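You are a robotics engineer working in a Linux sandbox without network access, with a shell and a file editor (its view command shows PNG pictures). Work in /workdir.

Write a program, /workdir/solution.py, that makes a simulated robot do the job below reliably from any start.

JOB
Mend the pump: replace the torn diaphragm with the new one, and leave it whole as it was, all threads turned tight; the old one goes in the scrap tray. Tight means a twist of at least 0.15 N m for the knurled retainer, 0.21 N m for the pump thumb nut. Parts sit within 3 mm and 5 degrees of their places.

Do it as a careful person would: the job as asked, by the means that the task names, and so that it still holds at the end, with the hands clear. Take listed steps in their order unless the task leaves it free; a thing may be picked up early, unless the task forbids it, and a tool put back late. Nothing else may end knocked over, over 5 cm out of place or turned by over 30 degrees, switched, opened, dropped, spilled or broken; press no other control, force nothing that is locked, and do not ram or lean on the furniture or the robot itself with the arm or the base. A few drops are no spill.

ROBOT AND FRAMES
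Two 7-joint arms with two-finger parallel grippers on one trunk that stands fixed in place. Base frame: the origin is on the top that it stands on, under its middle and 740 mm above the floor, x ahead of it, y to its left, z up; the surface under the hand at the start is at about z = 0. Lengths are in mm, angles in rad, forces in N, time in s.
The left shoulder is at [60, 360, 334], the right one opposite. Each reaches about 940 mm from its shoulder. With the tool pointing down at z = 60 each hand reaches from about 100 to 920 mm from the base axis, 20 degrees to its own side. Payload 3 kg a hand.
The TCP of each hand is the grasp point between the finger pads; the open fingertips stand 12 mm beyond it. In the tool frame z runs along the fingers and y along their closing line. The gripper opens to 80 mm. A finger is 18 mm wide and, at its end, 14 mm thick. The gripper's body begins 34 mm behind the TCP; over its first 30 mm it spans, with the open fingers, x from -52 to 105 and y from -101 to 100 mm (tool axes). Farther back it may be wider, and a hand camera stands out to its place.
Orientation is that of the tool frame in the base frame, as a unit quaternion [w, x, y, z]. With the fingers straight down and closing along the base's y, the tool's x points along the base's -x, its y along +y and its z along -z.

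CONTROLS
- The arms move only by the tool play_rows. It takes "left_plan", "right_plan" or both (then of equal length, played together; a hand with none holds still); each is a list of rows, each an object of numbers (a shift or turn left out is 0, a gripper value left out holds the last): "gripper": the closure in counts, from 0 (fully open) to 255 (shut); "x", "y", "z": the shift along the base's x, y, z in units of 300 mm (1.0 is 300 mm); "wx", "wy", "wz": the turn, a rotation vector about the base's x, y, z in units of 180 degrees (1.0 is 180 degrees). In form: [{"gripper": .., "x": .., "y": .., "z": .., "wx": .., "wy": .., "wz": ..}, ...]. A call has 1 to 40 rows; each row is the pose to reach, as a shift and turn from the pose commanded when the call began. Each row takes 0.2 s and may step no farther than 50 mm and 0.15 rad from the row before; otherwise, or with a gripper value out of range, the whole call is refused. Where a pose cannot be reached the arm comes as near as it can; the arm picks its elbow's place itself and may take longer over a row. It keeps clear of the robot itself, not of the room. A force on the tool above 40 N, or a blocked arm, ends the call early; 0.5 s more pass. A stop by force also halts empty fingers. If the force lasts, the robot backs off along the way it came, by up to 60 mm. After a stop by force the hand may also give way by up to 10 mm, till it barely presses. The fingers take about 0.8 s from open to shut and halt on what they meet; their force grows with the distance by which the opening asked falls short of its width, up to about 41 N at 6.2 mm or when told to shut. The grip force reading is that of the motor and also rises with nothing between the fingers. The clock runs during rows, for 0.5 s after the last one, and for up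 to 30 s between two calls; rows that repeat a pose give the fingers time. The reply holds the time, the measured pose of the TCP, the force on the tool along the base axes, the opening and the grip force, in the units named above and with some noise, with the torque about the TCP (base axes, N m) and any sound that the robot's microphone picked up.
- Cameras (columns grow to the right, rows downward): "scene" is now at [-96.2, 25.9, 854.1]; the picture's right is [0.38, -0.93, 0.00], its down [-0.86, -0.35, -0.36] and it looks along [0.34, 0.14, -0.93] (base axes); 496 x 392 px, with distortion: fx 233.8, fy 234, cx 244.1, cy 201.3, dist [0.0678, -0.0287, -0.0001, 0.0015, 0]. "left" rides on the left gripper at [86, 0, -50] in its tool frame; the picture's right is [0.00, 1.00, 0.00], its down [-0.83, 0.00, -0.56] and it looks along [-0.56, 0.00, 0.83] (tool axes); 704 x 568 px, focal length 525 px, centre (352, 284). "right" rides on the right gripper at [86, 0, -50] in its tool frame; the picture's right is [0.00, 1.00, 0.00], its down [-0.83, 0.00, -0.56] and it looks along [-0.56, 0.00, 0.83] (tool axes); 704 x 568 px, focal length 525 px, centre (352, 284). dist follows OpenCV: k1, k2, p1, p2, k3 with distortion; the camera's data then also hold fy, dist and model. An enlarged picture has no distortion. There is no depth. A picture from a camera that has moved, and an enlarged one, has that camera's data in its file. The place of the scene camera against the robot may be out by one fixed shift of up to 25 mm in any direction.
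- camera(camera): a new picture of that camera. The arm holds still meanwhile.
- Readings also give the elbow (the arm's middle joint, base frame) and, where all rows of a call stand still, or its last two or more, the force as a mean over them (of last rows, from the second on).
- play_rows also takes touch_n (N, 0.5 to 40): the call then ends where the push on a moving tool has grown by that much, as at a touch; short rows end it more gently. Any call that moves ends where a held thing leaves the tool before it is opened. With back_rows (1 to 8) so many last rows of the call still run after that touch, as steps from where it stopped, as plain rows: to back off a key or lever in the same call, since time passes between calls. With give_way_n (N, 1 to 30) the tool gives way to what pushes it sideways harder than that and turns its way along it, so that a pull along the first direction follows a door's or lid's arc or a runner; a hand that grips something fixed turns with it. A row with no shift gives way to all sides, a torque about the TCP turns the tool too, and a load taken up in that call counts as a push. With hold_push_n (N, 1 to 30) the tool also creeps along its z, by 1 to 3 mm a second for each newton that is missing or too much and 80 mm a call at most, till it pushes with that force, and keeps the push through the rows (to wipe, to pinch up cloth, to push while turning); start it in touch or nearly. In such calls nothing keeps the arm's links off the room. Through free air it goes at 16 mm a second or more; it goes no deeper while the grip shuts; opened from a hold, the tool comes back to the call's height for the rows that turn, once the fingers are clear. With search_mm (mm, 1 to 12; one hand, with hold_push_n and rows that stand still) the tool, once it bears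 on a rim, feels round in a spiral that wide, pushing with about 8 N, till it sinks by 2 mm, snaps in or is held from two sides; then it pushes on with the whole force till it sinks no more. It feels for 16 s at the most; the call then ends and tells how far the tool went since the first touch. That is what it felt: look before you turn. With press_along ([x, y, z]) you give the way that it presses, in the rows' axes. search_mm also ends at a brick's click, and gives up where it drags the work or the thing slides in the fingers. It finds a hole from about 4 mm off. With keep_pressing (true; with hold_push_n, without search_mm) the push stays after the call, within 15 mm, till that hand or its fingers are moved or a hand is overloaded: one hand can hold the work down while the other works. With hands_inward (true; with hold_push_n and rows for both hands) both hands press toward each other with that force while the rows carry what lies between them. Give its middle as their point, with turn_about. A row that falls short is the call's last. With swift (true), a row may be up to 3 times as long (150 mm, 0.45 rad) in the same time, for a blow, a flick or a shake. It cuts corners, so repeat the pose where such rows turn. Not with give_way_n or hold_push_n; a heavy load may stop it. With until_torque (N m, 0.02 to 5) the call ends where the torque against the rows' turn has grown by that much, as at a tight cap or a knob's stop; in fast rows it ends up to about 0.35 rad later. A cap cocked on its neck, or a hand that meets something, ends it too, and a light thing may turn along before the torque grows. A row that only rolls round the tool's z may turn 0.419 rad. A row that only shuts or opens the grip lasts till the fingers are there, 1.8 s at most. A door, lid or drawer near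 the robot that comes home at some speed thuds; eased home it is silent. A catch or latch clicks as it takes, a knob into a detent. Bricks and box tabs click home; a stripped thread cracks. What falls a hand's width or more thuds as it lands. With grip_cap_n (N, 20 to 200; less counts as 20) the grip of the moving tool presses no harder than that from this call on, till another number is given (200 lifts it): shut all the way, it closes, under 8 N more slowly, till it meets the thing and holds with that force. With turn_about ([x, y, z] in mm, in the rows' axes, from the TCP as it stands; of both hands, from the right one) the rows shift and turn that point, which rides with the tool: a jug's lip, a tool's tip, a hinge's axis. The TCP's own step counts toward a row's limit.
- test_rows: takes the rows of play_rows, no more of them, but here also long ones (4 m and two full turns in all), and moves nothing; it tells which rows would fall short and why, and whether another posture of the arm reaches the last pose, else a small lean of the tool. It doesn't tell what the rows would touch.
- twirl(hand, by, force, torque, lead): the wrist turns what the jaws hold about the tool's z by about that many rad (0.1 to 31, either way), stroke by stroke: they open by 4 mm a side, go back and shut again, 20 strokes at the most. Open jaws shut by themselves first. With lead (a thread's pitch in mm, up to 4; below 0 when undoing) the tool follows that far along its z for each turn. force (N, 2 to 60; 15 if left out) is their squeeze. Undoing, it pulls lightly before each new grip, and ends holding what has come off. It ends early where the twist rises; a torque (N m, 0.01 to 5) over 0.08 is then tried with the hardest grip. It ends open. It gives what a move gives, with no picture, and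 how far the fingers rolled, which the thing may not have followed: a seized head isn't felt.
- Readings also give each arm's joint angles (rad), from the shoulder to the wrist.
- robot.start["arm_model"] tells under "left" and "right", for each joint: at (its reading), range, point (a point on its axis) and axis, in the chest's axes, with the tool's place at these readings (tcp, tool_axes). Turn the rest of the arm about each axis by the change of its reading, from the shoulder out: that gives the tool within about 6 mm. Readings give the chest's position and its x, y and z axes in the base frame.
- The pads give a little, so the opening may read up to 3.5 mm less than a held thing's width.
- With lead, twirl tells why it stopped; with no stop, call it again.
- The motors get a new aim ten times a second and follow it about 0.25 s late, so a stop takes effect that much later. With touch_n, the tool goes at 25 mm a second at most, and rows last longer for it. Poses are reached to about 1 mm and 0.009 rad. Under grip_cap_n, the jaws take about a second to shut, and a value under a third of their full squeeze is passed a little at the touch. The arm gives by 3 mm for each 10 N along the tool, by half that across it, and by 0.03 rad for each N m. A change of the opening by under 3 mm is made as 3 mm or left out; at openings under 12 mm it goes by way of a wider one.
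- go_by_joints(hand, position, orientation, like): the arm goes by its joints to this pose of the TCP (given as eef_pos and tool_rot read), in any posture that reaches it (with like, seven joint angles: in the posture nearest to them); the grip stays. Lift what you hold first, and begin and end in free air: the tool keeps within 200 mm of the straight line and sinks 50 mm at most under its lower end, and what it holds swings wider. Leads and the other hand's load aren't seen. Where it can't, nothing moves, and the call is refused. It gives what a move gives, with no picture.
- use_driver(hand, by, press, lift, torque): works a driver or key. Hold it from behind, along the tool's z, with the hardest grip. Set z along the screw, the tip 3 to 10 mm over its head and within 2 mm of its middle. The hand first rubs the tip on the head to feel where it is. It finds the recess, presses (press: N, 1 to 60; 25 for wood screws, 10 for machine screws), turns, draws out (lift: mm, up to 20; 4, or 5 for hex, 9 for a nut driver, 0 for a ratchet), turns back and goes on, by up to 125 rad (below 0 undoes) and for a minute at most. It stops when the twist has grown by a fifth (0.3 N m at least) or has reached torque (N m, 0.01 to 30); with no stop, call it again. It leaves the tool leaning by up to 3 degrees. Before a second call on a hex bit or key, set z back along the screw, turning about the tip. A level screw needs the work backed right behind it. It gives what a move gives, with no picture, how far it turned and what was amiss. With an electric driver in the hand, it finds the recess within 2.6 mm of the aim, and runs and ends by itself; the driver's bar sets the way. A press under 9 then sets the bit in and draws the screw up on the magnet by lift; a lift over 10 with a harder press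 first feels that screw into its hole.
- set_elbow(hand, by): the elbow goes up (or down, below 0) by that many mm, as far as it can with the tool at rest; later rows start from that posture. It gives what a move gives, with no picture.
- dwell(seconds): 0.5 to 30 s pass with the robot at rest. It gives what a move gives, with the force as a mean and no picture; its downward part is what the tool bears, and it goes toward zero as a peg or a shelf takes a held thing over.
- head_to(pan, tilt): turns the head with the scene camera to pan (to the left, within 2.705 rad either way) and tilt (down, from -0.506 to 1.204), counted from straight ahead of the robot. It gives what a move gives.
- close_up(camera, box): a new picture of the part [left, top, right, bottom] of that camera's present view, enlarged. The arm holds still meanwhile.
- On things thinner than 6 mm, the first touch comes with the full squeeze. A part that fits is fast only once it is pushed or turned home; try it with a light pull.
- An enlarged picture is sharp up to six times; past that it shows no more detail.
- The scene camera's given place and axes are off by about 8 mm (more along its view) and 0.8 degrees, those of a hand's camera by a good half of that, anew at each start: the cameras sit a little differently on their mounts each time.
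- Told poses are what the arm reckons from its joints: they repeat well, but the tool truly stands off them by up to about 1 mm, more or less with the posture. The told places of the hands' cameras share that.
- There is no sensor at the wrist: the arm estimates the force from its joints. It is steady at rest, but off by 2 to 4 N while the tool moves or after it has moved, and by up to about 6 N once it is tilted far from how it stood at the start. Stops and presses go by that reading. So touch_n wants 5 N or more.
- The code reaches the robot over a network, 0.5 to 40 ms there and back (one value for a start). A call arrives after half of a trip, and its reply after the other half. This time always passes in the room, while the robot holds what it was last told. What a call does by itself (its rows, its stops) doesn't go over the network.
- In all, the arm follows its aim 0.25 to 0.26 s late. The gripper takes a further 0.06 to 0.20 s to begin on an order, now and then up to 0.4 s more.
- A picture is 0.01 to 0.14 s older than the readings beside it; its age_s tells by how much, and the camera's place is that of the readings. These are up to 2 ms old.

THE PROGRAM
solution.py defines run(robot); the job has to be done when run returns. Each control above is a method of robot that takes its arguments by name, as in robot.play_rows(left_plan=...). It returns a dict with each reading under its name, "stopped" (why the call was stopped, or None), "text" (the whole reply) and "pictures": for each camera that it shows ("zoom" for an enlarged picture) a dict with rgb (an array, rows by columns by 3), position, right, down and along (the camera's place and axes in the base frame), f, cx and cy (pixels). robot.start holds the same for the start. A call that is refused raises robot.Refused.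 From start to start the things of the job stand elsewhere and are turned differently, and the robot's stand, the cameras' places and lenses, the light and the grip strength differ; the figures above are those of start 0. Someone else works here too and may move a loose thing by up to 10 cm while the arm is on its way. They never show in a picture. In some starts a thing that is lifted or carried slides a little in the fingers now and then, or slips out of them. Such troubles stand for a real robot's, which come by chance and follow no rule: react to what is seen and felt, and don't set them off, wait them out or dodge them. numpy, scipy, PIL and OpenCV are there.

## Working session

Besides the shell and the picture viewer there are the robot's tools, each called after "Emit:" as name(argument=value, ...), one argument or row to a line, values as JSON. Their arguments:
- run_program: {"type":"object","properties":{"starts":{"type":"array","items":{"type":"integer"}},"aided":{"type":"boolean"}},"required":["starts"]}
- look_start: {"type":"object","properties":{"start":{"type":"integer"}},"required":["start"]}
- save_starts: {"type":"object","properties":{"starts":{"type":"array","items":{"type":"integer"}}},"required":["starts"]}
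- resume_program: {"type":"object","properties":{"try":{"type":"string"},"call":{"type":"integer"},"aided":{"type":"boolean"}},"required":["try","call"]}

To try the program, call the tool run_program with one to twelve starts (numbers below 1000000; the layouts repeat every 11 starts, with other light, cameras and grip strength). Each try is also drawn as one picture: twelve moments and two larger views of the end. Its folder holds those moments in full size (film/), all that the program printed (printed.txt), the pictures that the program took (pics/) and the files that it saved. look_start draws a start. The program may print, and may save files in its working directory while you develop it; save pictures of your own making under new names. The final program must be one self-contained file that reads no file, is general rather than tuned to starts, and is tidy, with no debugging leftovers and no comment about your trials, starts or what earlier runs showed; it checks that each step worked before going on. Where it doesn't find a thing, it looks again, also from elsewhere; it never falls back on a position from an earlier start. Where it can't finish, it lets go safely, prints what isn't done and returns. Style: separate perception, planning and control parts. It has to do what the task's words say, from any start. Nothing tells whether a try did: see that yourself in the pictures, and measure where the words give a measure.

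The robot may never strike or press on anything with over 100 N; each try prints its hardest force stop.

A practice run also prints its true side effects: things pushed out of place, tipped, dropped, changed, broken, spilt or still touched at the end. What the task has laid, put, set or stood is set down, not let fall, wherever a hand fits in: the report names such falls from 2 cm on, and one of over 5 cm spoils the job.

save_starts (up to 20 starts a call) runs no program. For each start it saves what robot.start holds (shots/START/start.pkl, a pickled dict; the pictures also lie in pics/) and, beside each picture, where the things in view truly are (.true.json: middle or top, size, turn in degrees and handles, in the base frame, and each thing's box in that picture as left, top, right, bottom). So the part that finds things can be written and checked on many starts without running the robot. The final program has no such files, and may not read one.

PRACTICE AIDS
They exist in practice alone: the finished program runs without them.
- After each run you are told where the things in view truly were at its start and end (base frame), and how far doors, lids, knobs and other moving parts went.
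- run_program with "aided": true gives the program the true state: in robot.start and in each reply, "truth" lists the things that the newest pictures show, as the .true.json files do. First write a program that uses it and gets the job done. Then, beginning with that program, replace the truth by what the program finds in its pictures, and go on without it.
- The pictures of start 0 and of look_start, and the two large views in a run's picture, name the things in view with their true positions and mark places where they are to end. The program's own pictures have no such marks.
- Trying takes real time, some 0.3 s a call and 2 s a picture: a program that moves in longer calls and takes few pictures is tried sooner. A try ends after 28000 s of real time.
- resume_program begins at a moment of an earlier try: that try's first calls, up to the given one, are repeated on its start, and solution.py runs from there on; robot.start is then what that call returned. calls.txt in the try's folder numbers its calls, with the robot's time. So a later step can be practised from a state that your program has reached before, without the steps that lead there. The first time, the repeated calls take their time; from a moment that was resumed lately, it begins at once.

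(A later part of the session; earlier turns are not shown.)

View /tmp/a.png

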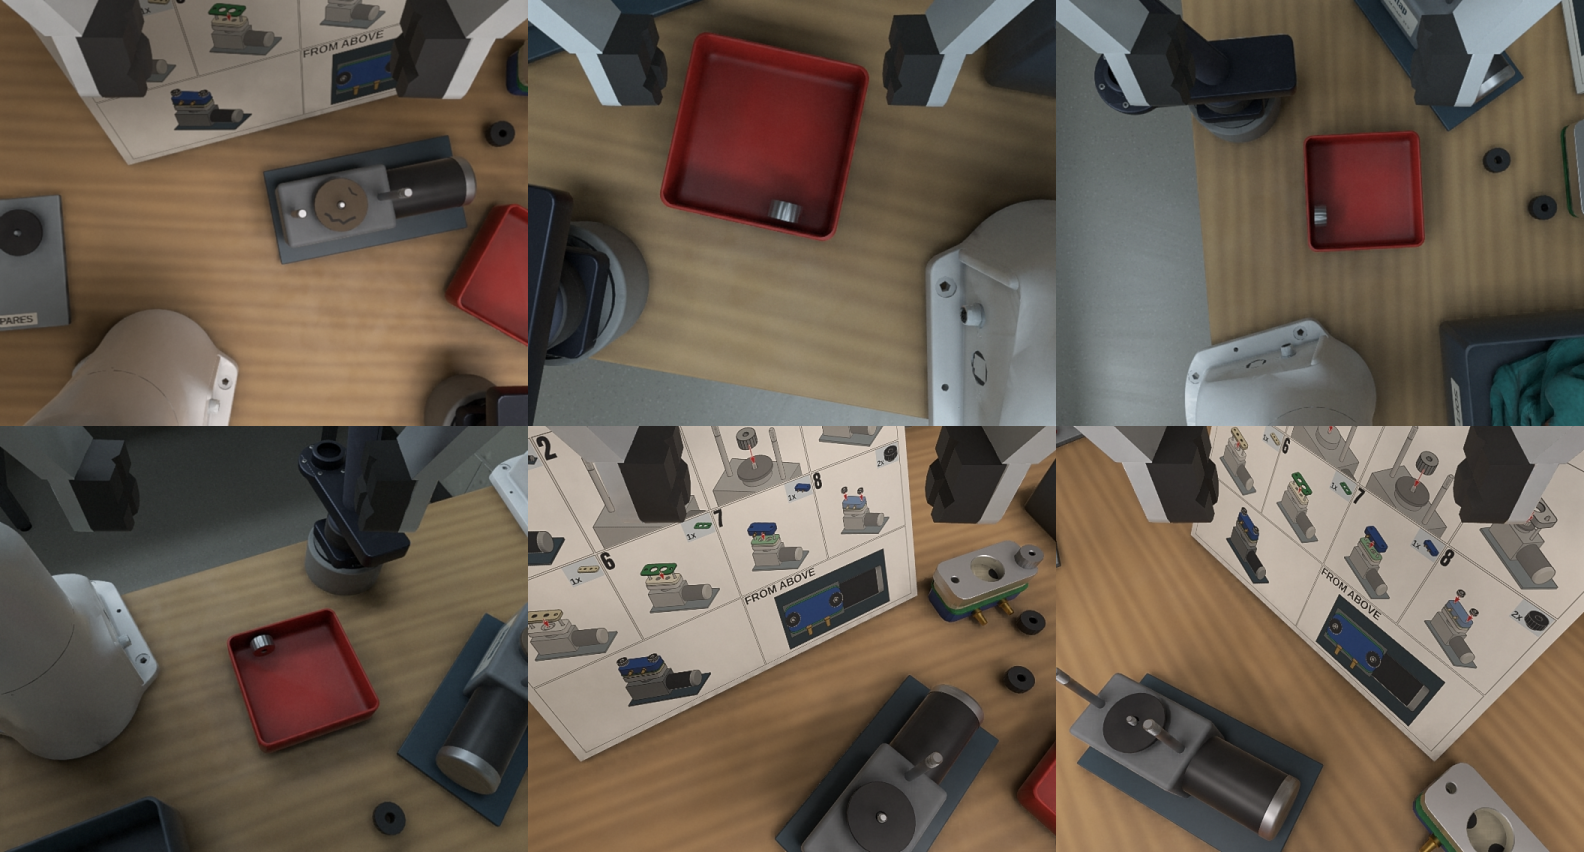

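```bash
cd /workdir; wc -l src/*.py; cat src/f_job.py
```

```text
  150 src/a_geom.py
  250 src/b_parts.py
  440 src/c_percept.py
  359 src/d_plan.py
  324 src/e_control.py
  569 src/f_job.py
 2092 total
# --------------------------------------------------------------------------------------------
# The job
#
# The pump stands too near the left arm's base for a hand to work on it, so the right hand wheels
# it out first and puts it back at the end.  Only the left hand reaches the spares board.
# --------------------------------------------------------------------------------------------

def persist(action, recovery=None, attempts=8):
    """Do something; after trouble, set things right and do it again."""
    for attempt in range(attempts):
        try:
            if attempt and recovery:
                recovery()
            return action()
        except Trouble as trouble:
            print(f"Trouble: {trouble}.")
    raise Lost("that went wrong too often")


class Job:
    RESTS = {"left": level((330, 610), 380, -2.54), "right": level((400, -430), 330, np.pi)}
    SURVEYS = [level((470, -130), 400, np.pi), looking_at((300, -120), 490), looking_at((250, 170), 490)]
    PUMP_AREA, TRAY_AREA = level((180, 220), 0, -1.57), level((160, -110))
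    BOARD_AREA, BOARD_LOOKOUT = level((200, 490), SPARE_HEIGHT), level((330, 610), 330, 0.79)
    BOARD_LEVELS = (SPARE_HEIGHT, BOARD_TOP, 0)
    HUB, CROSSING = (225, 45), level((400, 250), 340, np.pi)
    HAND_OVER_ROOM, TUMBLING_ROOM = ring(48, 4, 25), ring(75, 4, 25)

    def __init__(self, robot):
        self.left, self.right = Arm(robot, "left"), Arm(robot, "right")
        self.nuts = [make_nut(x) for x in (STUD_X, -STUD_X)]
        self.covers = self.nuts + make_plates() + [make_retainer()]
        self.torn = make_diaphragm("torn diaphragm", BROWN, self.nuts[0])
        self.spare = make_diaphragm("new diaphragm", GREY, self.nuts[0])
        self.pump, self.tray = Pump(self.covers + [self.torn]), make_tray()
        self.floor = Floor()
        self.lying, self.obstacles, self.surveys, self.tried = [], [], [], []
        self.home = self.home_view = None
        self.wheeled = False

    def steps(self):
        """What there is to do, in order."""
        def moving(verb, part, deliver):
            return f"{verb} the {part.name}", partial(self.transfer, self.right, part, deliver)

        return ([("bring the pump within reach", self.bring_out)]
                + [moving("take off", part, self.park) for part in self.covers]
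                + [moving("scrap", self.torn, self.scrap), ("fetch the new diaphragm", self.fetch)]
                + [moving("fit", part, self.fit) for part in [self.spare] + self.covers[::-1]]
                + [(f"check the twist of the {nut.name}", partial(self.retighten, nut))
                   for nut in self.nuts[::-1]]
                + [("put the pump back in its place", self.bring_home)])

    # Getting about and looking

    def things(self, besides=None):
        """What is known to stand on the table, without the parts at a given pose."""
        return [self.pump, self.tray] + self.obstacles + [
            part for part in self.lying
            if besides is None or distance(place_of(part.pose), place_of(besides)) > 15]

    def travel(self, arm, goal, then=(), tries=8):
        """Go to a pose from which the hand also reaches some further ones."""
        arm.unwind()
        arm.straighten()
        for route in plan_routes(self.floor, arm.path_through, arm.aim, goal)[:tries]:
            if arm.reaches(route + list(then)):
                arm.move(route)
                arm.straighten()
                return arm.settle()
        raise Unreachable(f"the {arm.side} arm has no way to {np.round(goal[:3, 3])}")

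    def has_tried(self, pose):
        """Whether a like pose was tried since a hand last took or laid something."""
        return any(distance(pose[:3, 3], other[:3, 3]) < 10 and angle_between(pose, other) < 0.2
                   for other in self.tried)

    def approach(self, arm, poses, height=HOVER, top=TRAVEL):
        """Go to hover over the first of some poses that the hand can reach and rise from; gives that pose."""
        for pose in sorted(poses, key=self.has_tried)[:24]:
            self.tried.append(pose)
            with suppress(Unreachable):
                self.travel(arm, hovering(pose, height), [pose, at_height(pose, top)], 8 if len(poses) == 1 else 3)
                return pose
        raise Trouble(f"the {arm.side} arm does not reach {np.round(poses[0][:3, 3])}")

    def view_from(self, arm, pose):
        self.travel(arm, pose)
        return arm.look()

    def views_from(self, arm, poses):
        for pose in poses:
            with suppress(Unreachable):
                yield self.view_from(arm, pose)

    def find(self, arm, thing, guesses, radius, views=(), finder=seek):
        """Find a thing in some views, else in new ones; gives the view that shows it."""
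        for view in chain(views, self.views_from(arm, plan_lookouts(self.floor, place_of(guesses[0])))):
            sighting = best_of(finder(view, thing, guess, radius) for guess in guesses)
            if sighting:
                thing.pose = sighting.pose
                return view
        raise Lost(f"the {thing.name} is nowhere to be seen")

    def expect(self, view, thing, radius=12.0, heights=()):
        """Renew the pose of a thing that should be about where it was."""
        guesses = [at_height(thing.pose, z) for z in heights] or [thing.pose]
        sighting = best_of(seek_near(view, thing, guess, radius) for guess in guesses)
        if not sighting:
            raise Trouble(f"the {thing.name} is not as expected")
        thing.pose = sighting.pose

    def measure(self, arm, thing, views):
        """Learn from several views just where a thing is, and how the camera sits."""
        mount, error, pose = arm.eye.mount, arm.eye.error, thing.pose
        for _ in range(2):
            sightings = list(filter(None, (seek_near(view, thing, pose, 25) for view in views)))
            pose = calibrate(sightings, thing, pose[2, 3]) if sightings else pose
        if sum(bool(confirm(view, thing, pose)) for view in views) < 3:
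            arm.eye.mount, arm.eye.error = mount, error
            raise Trouble(f"the views of the {thing.name} do not agree")
        thing.pose = pose

    def withdraw(self, arm):
        """Bring a hand up into free air; it keeps a part that it carries."""
        if not arm.held and arm.opening < 60:
            arm.release(arm.opening + PLAY + arm.SQUEEZE)
        if arm.folding:
            arm.move([at_height(arm.aim, max(arm.aim[2, 3], 45))], 5.0)
            if arm.folding == 1:
                arm.move([arm.pose_at(arm.FOLDED)], 35.0)
            arm.fold([share for share in (0.8, 0.6, 0.4, 0.2) if share < arm.folding] + [0.0])
        elif arm.aim[2, 3] < TRAVEL:
            arm.move([at_height(arm.aim, TRAVEL)], 15.0)

    def rest(self, arm):
        self.withdraw(arm)
        if arm is self.left and arm.aim[1, 3] < self.CROSSING[1, 3]:
            self.travel(arm, self.CROSSING)
        self.travel(arm, self.RESTS[arm.side])

    # Moving the pump

    def map_floor(self):
        self.floor = Floor()
        self.floor.note(self.surveys, [(self.pump.shape, self.home), (self.tray.shape, self.tray.pose)])

    def survey(self):
        arm = self.right
        self.surveys = [self.view_from(arm, pose) for pose in self.SURVEYS]
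        arm.eye.learn_table(self.surveys)
        view = self.find(arm, self.pump, [self.PUMP_AREA], 160, self.surveys[:0:-1], first_sight)
< truncated lines 200-288 >
...view_from(arm, hovering(grip_on_pump(pump, part)))
        others = pump.without(part)
        pumps = [Pump(others), Pump(others + [part])]
        sighting = best_of(seek_near(view, each, pump.pose) for each in pumps)
        if not sighting:
            lookout = self.view_from(arm, self.SURVEYS[-1])
            sighting = best_of(seek(lookout, each, pump.pose, 130) for each in pumps)
        if sighting:
            shift, pump.pose = distance(place_of(sighting.pose), place_of(pump.pose)), sighting.pose
            if shift > 15:
                raise Trouble("the pump has been moved")
        if on_pump(view, pump, part, seated=False):
            self.forget(part)
            pump.assemble(others + [part])
        elif part in pump.parts:
            part.pose = at_height(pump.seat_of(part), 0)
            pump.assemble(others)

    def forget(self, part):
        self.lying = [other for other in self.lying if other is not part]

    def suspects(self, arm, part):
        """Places at which a part may lie that has gone astray, the likeliest first."""
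        def allowed(points):
            weights = np.interp(self.floor.gaps(points), (-25, -5), (0.15, 1.0))
            for place in places:
                weights[np.linalg.norm(points[..., :2] - place, axis=-1) < 30] = 0
            return weights

        last, places = level(place_of(part.pose), 0, yaw_of(part.pose)), []
        nooks = [*carry(self.pump.pose, Pump.NOOKS)[:, :2], *(place_of(each.pose) for each in self.lying + [part])]
        nooks.sort(key=partial(distance, place_of(last)))
        for view in self.views_from(arm, plan_lookouts(self.floor, place_of(last))):
            for thing in [self.pump] + self.lying:
                view.cover(thing.shape, thing.pose)
            hint = hints(view, part, last, 330, allowed)[0]
            for place in [place_of(hint.pose)] * int(hint.support > 0.1) + nooks[:3]:
                if all(distance(place, other) > 20 for other in places):
                    places.append(place)
                    yield place
            del nooks[:3]

    def search(self, arm, part):
        """Look closely at one place after the other for a part; gives the views that show it."""
        things, best, showing = self.things(), Sighting(None, 0.5, []), None
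        for place in self.suspects(arm, part):
            point = np.r_[place, heights_over(things, place, 0).max() + 12]
            views = list(islice(self.views_from(arm, plan_close_looks(self.floor, self.pump, arm.base, point)), 3))
            sighting = seek_fallen(views, part, place, things) if len(views) > 1 else best
            if sighting.support > best.support:
                best, showing = sighting, views
            if best.support > 0.6:
                break
        if not showing:
            raise Lost(f"the {part.name} is nowhere to be seen")
        part.pose = best.pose
        return showing

    def locate(self, arm, part):
        """Find a part that has fallen or been moved, and the room round it."""
        self.forget(part)
        if arm is self.left and part.pose[1, 3] > self.CROSSING[1, 3]:
            views = [self.find(arm, part, [at_height(part.pose, z) for z in self.BOARD_LEVELS], 200)]
        else:
            views = self.search(arm, part)
        part.astray = True
        self.lying.append(part)
        self.floor.note(views, [(thing.shape, thing.pose) for thing in self.things()])
        for other in [each for each in self.lying if each not in (part, self.torn)]:
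            if any(is_gone(view, other) for view in views):
                with suppress(Lost):
                    self.locate(arm, other)

    def take_off(self, part):
        arm, pump = self.right, self.pump
        self.approach(arm, [grip_on_pump(pump, part)])
        arm.play([part.width + PLAY])
        view = arm.look()
        self.expect(view, pump)
        if not on_pump(view, pump, part, seated=False):
            raise Trouble(f"the {part.name} is not on the pump")
        arm.descend(grip_on_pump(pump, part))
        part.pose = pump.seat_of(part)
        if part.thread:
            Spanner(arm, part, part.pose).undo()
            part.pose = raised(arm.pose, -part.grip)
        else:
            arm.grasp(part.width)
        arm.take(part)
        pump.assemble(pump.without(part))
        self.withdraw(arm)

    def pick_up(self, arm, part):
        things = self.things(part.pose)
        grips = plan_grips(self.floor, things, arm.base, part)
        if part.astray and (not grips or self.has_tried(grips[0])
                            or assess(self.floor, things, grips[:1], part.width + PLAY)[0] < 0):
            pushes = plan_pushes(self.floor, things, arm.base, part)
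            if pushes:
                self.shove(arm, part, pushes)
                raise Trouble(f"the {part.name} had to be shoved into the open")
        if not grips:
            raise Lost(f"the {part.name} lies so that no hand can grip it")
        grip = self.approach(arm, grips)
        arm.play([part.width + PLAY])
        if not part.astray:
            grip = inverse(part.pose) @ grip
            self.expect(arm.look(), part)
            grip = part.pose @ grip
        self.lift(arm, part, grip, HOVER if part.astray else 30)

    def shove(self, arm, part, pushes):
        start = self.approach(arm, [pose for pose, _ in pushes])
        shift = next(shift for pose, shift in pushes if pose is start)
        arm.play([0.0])
        arm.descend(start, HOVER)
        arm.play(arm.path_through([shifted(arm.aim, shift)], 5.0), touch_n=12.0)
        part.pose = shifted(part.pose, (*(place_of(arm.pose) - place_of(start)), 0))
        arm.move([hovering(shifted(arm.aim, -0.05 * shift))])

    def pick_up_close(self, arm, part):
        entry = arm.pose_at(arm.STRETCHED)
        arm.play([80.0])
        self.travel(arm, entry)
        arm.fold((0.5, 1.0))
        views = [arm.look()]
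        for pose in plan_close_grip(arm.base, part)[0]:
            arm.move([pose])
            views.append(arm.look())
        if arm.eye.error > 2:
            self.measure(arm, part, views)
        else:
            self.expect(views[-1], part, 30, self.BOARD_LEVELS)
        self.lift(arm, part, plan_close_grip(arm.base, part)[1], 18)

    def lift(self, arm, part, grip, gently):
        arm.descend(grip, gently, spare=5.0 if tilt_of(part.pose) < 0.1 else 2.0)
        if arm.is_square_to(part):
            arm.grasp(part.width)
        else:
            arm.grasp(part.shape.top, part.width + 4)
        arm.take(part)
        self.forget(part)
        self.tried, part.astray = [], False
        self.withdraw(arm)

    def lay(self, arm, part, pose, resting):
        """Lower a part to where it rests at this height with the hand at this pose, and let go."""
        arm.move([raised(pose, 14)])
        arm.lower(raised(pose, -min(resting + 4, table_gap(pose, part.width + PLAY))))
        early = arm.pose[2, 3] - pose[2, 3]
        if early > 11:
            self.obstacles.append(Thing("something", part.shape, part.colour, 0, pose @ arm.hold))
            part.stand = None
            raise Trouble(f"something is in the way of the {part.name}")
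        part.pose = level(place_of(arm.pose @ arm.hold), resting if early > -2.5 else 0,
                          yaw_of(arm.pose @ arm.hold))
        arm.release(part.width + PLAY)
        self.lying.append(part)
        self.tried = []

    def spot_for(self, part, askew):
        """Where to lay a part; one that is held askew needs room for the hand to lean."""
        if part.stand in self.lying and not askew and not part.stand.astray:
            return raised(part.stand.pose, part.stand.shape.top)
        stand, things = self.spare.stand, self.things()
        if stand in self.lying:
            things.append(Thing("hand-over", self.HAND_OVER_ROOM, GREY, 0, stand.pose))
        room = self.TUMBLING_ROOM if askew else self.HAND_OVER_ROOM if part is stand else part.shape
        return plan_spot(self.floor, things, part, room)

    def park(self, arm, part):
        """Lay a part aside.  One that is held too far askew is set on its edge and left to tip."""
        spot = self.spot_for(part, tilt_of(arm.hold) > 0.35)
        if arm is self.left and arm.aim[1, 3] > self.CROSSING[1, 3]:
            self.travel(arm, self.CROSSING)
        pose = self.approach(arm, plan_layings(self.floor, self.things(spot), arm.base, part, spot, arm.hold))
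        self.lay(arm, part, pose, spot[2, 3])
        arm.move([raised(arm.aim, 25), hovering(pose)])
        if tilt_of(pose @ arm.hold) > 0.15:
            raise Trouble(f"the {part.name} may not stand upright yet")
        self.expect(arm.look(), part)
        if arm is self.left:
            part.pose = turned(part.pose, yaw_of(spot) - yaw_of(part.pose))

    def scrap(self, arm, part):
        things = [thing for thing in self.things() if thing is not self.tray]
        poses = plan_scrapping(self.floor, things, arm.base, self.tray, arm.hold)
        pose = inverse(self.tray.pose) @ self.approach(arm, poses, 2 * HOVER, HOVER)
        lookout = arm.aim
        self.expect(arm.look(), self.tray)
        pose = self.tray.pose @ pose
        arm.move([raised(pose, 50), raised(pose, 14)])
        arm.lower(pose)
        part.pose = level(place_of(arm.pose @ arm.hold), TRAY_FLOOR)
        arm.release(part.width + 8)
        self.lying.append(part)
        arm.move([raised(pose, 50), lookout])
        view = arm.look()
        self.expect(view, self.tray)
        self.expect(view, part, 25)
        if not self.tray.holds(part.middle):
            raise Trouble(f"the {part.name} is not in the tray")

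    def fetch(self):
        arm = self.left
        persist(partial(self.rest, self.right))
        view = persist(partial(self.view_from, arm, self.BOARD_LOOKOUT))
        arm.eye.learn_table([view])
        self.find(arm, self.spare, [self.BOARD_AREA], 150, [view], first_sight)
        self.transfer(arm, self.spare, self.park)
        persist(partial(self.rest, arm))

    # Putting the pump together

    def fit(self, arm, part):
        pump, seat = self.pump, self.pump.seat_of(part)

        def entry(offset):
            return shifted(at_height(seat, part.pin), (*offset, 0)) @ inverse(arm.hold)

        for offset in np.vstack([(0, 0), circle(1.4, corners=6)[[0, 3, 1, 4, 2, 5]]]):
            if angle_between(np.eye(4), arm.hold) > 0.1 or abs(arm.hold[0, 3]) > 8:
                raise Trouble(f"the {part.name} is held askew")
            self.travel(arm, raised(entry(offset), 14))
            if part.period:
                self.see_hold(arm)
            if Spanner(arm, part, seat).start(entry(offset)) if part.thread else slip_on(arm, entry(offset)):
                break
        else:
            raise Trouble(f"the {part.name} does not go on")
        if part.thread:
            arm.held = None
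            pump.assemble(pump.parts + [part])
            Spanner(arm, part, seat).do_up()
        else:
            self.push_home(arm, part, seat)
            pump.assemble(pump.parts + [part])
        self.inspect(part)

    def see_hold(self, arm):
        view, plate = arm.look(), arm.held
        hold = in_hand(view, plate, arm.hold)
        if hold is None or tilt_of(hold) > 0.1:
            raise Trouble(f"the {plate.name} has shifted in the fingers")
        arm.hold = hold
        if is_upside_down(view, plate, view.hand @ hold):
            self.turn_over(arm, plate)
            raise Trouble(f"the {plate.name} had to be turned over")

    def go_to_room(self, arm, hands):
        """Go over a place at which the hand can take some poses against a plate; gives the plate's pose."""
        for spot in plan_room(self.floor, self.things(), arm.base, hands):
            poses = [spot @ hand for hand in hands]
            with suppress(Unreachable):
                self.travel(arm, raised(poses[0], 40), poses + [at_height(poses[-1], TRAVEL)], tries=2)
                return spot
        raise Lost(f"there is no room to turn the {arm.held.name} over")

    def turn_over(self, arm, plate):
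        """Lay a plate down, take it by one end, stand it on the other and let it tip over."""
        spot = self.go_to_room(arm, [inverse(arm.hold), BY_END])
        self.lay(arm, plate, spot @ inverse(arm.hold), 0)
        arm.move([raised(arm.aim, 45), raised(spot @ BY_END, 45)])
        self.lift(arm, plate, spot @ BY_END, 15)
        spot = self.go_to_room(arm, [on_end(plate)])
        self.lay(arm, plate, spot @ on_end(plate), 0)
        plate.pose = spot
        arm.move([raised(arm.aim, 60)], 8.0)
        self.travel(arm, level(place_of(spot), TRAVEL, -np.pi / 2))

    def push_home(self, arm, part, seat):
        """Slide a part that is over its pins down to its seat, and let go."""
        arm.move([at_height(seat @ inverse(arm.hold), arm.aim[2, 3])])
        for _ in range(3):
            goal = (seat @ inverse(arm.hold))[2, 3]
            if not arm.lower(at_height(arm.aim, goal - 5), touch=12.0):
                raise Trouble(f"nothing bears the {part.name}")
            if part.period:
                self.see_hold(arm)
            short = (arm.pose @ arm.hold)[2, 3] - seat[2, 3]
            if short < (2.0 if part.period else 8.0):
                part.pose = seat
                return arm.release(part.width + PLAY)
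            arm.rub(0.8)
        raise Trouble(f"the {part.name} sticks on its way down")

    def inspect(self, part):
        arm = self.right
        arm.move([raised(arm.aim, 30), hovering(grip_on_pump(self.pump, part))])
        view = arm.look()
        self.expect(view, self.pump)
        if not on_pump(view, self.pump, part, seated=True):
            raise Trouble(f"the {part.name} does not sit in its place")

    def retighten(self, nut):
        def attempt():
            self.approach(arm, [grip_on_pump(pump, nut)])
            self.expect(arm.look(), pump)
            arm.descend(grip_on_pump(pump, nut))
            Spanner(arm, nut, pump.seat_of(nut)).do_up()
            self.inspect(nut)

        arm, pump = self.right, self.pump
        persist(attempt, partial(self.review_pump, nut), attempts=4)

    def finish(self):
        """Lay down what is still held, and bring both hands clear."""
        for arm in (self.left, self.right):
            with suppress(Trouble, Lost):
                self.withdraw(arm)
                if arm.held:
                    self.park(arm, arm.held)
            with suppress(Trouble, Lost):
                self.rest(arm)


def run(robot):
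    job = Job(robot)
    steps = job.steps()
    for index, (_, step) in enumerate(steps):
        try:
            step()
        except Lost as reason:
            print(f"Giving up: {reason}.  Not done: {'; '.join(name for name, _ in steps[index:])}.")
            break
    else:
        print("The pump is mended.")
    job.finish()
```

```bash
cd /workdir; sed -n 140,245p src/f_job.py
```

```text
        self.travel(arm, self.RESTS[arm.side])

    # Moving the pump

    def map_floor(self):
        self.floor = Floor()
        self.floor.note(self.surveys, [(self.pump.shape, self.home), (self.tray.shape, self.tray.pose)])

    def survey(self):
        arm = self.right
        self.surveys = [self.view_from(arm, pose) for pose in self.SURVEYS]
        arm.eye.learn_table(self.surveys)
        view = self.find(arm, self.pump, [self.PUMP_AREA], 160, self.surveys[:0:-1], first_sight)
        if not self.wheeled:
            self.home, self.home_view = self.pump.pose, view
        self.find(arm, self.tray, [self.TRAY_AREA], 120, self.surveys[1:])
        self.map_floor()

    def wheel(self, moves):
        arm, grip = self.right, self.pump.pose @ Pump.MOTOR_GRIP
        hub, over = level(self.HUB, TRAVEL, yaw_of(grip)), at_height(grip, TRAVEL - 10)
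        self.travel(arm, hub)
        for _ in range(3):
            if arm.reaches([over, grip]):
                break
            arm.raise_elbow(-60)
        arm.play([80.0])
        arm.move([over])
        arm.descend(grip, 48)
        arm.grasp(Pump.MOTOR_WIDTH)
        self.wheeled = True
        wheel_pump(arm, self.pump, moves)
        arm.move([at_height(arm.aim, TRAVEL - 10), turned(hub, yaw_of(arm.aim) - yaw_of(hub))])

    def bring_out(self):
        def attempt():
            self.survey()
            moves = plan_way_out(self.floor, self.tray, self.pump.pose)
            if moves:
                self.wheel(moves)
            above = at_height(self.pump.pose, 230)
            self.measure(self.right, self.pump,
                         [self.view_from(self.right, turned(above, turn)) for turn in (1.2, 0, -1.2)])

        persist(partial(self.rest, self.left))
        persist(attempt, partial(self.withdraw, self.right))
        home = seek_near(self.home_view, self.pump, self.home, 20)
        tray = seek_near(self.surveys[1], self.tray, self.tray.pose, 20)
        self.home = home.pose if home else self.home
        self.tray.pose = tray.pose if tray else self.tray.pose
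        self.map_floor()
        self.home_view, self.surveys = None, []

    def bring_home(self):
        def attempt():
            for tolerance in tolerances:
                self.find(arm, pump, [pump.pose], 120, [self.view_from(arm, self.SURVEYS[-1])])
                error = inverse(self.home) @ pump.pose
                if max(np.linalg.norm(place_of(error)), 60 * abs(yaw_of(error))) < tolerance:
                    return
                self.wheel(plan_way_back(self.floor, self.tray, pump.pose, self.home))
            raise Trouble("the pump is not back in its place")

        arm, pump, tolerances = self.right, self.pump, iter((2, 2.5, 5, 12, 20, 30))
        persist(attempt, partial(self.withdraw, arm))

    # Moving parts

    def transfer(self, arm, part, deliver):
        def attempt():
            if part in self.pump.parts:
                self.take_off(part)
            elif part is self.torn and self.tray.holds(part.middle):
                return
            elif arm is self.left and distance(place_of(part.pose), arm.base) < 330:
                self.pick_up_close(arm, part)
            else:
                self.pick_up(arm, part)
            deliver(arm, part)

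        persist(attempt, partial(self.recover, arm, part), attempts=16)

    def recover(self, arm, part):
        """End with empty fingers, knowing where the part, the pump and the tray are."""
        self.withdraw(arm)
        held = arm.held
        if held:
            self.park(arm, part)
        if arm is self.right:
            self.review_pump(part)
        astray = not held and part not in self.pump.parts
        if arm is self.right and (astray or part is self.torn):
            with suppress(Lost):
                self.find(arm, self.tray, [self.tray.pose], 120)
        if astray:
            self.locate(arm, part)

    def review_pump(self, part):
        """Find the pump anew, unless something hides it, and see whether a part is on it."""
        arm, pump = self.right, self.pump
        self.withdraw(arm)
        view = self.view_from(arm, hovering(grip_on_pump(pump, part)))
        others = pump.without(part)
        pumps = [Pump(others), Pump(others + [part])]
        sighting = best_of(seek_near(view, each, pump.pose) for each in pumps)
        if not sighting:
```

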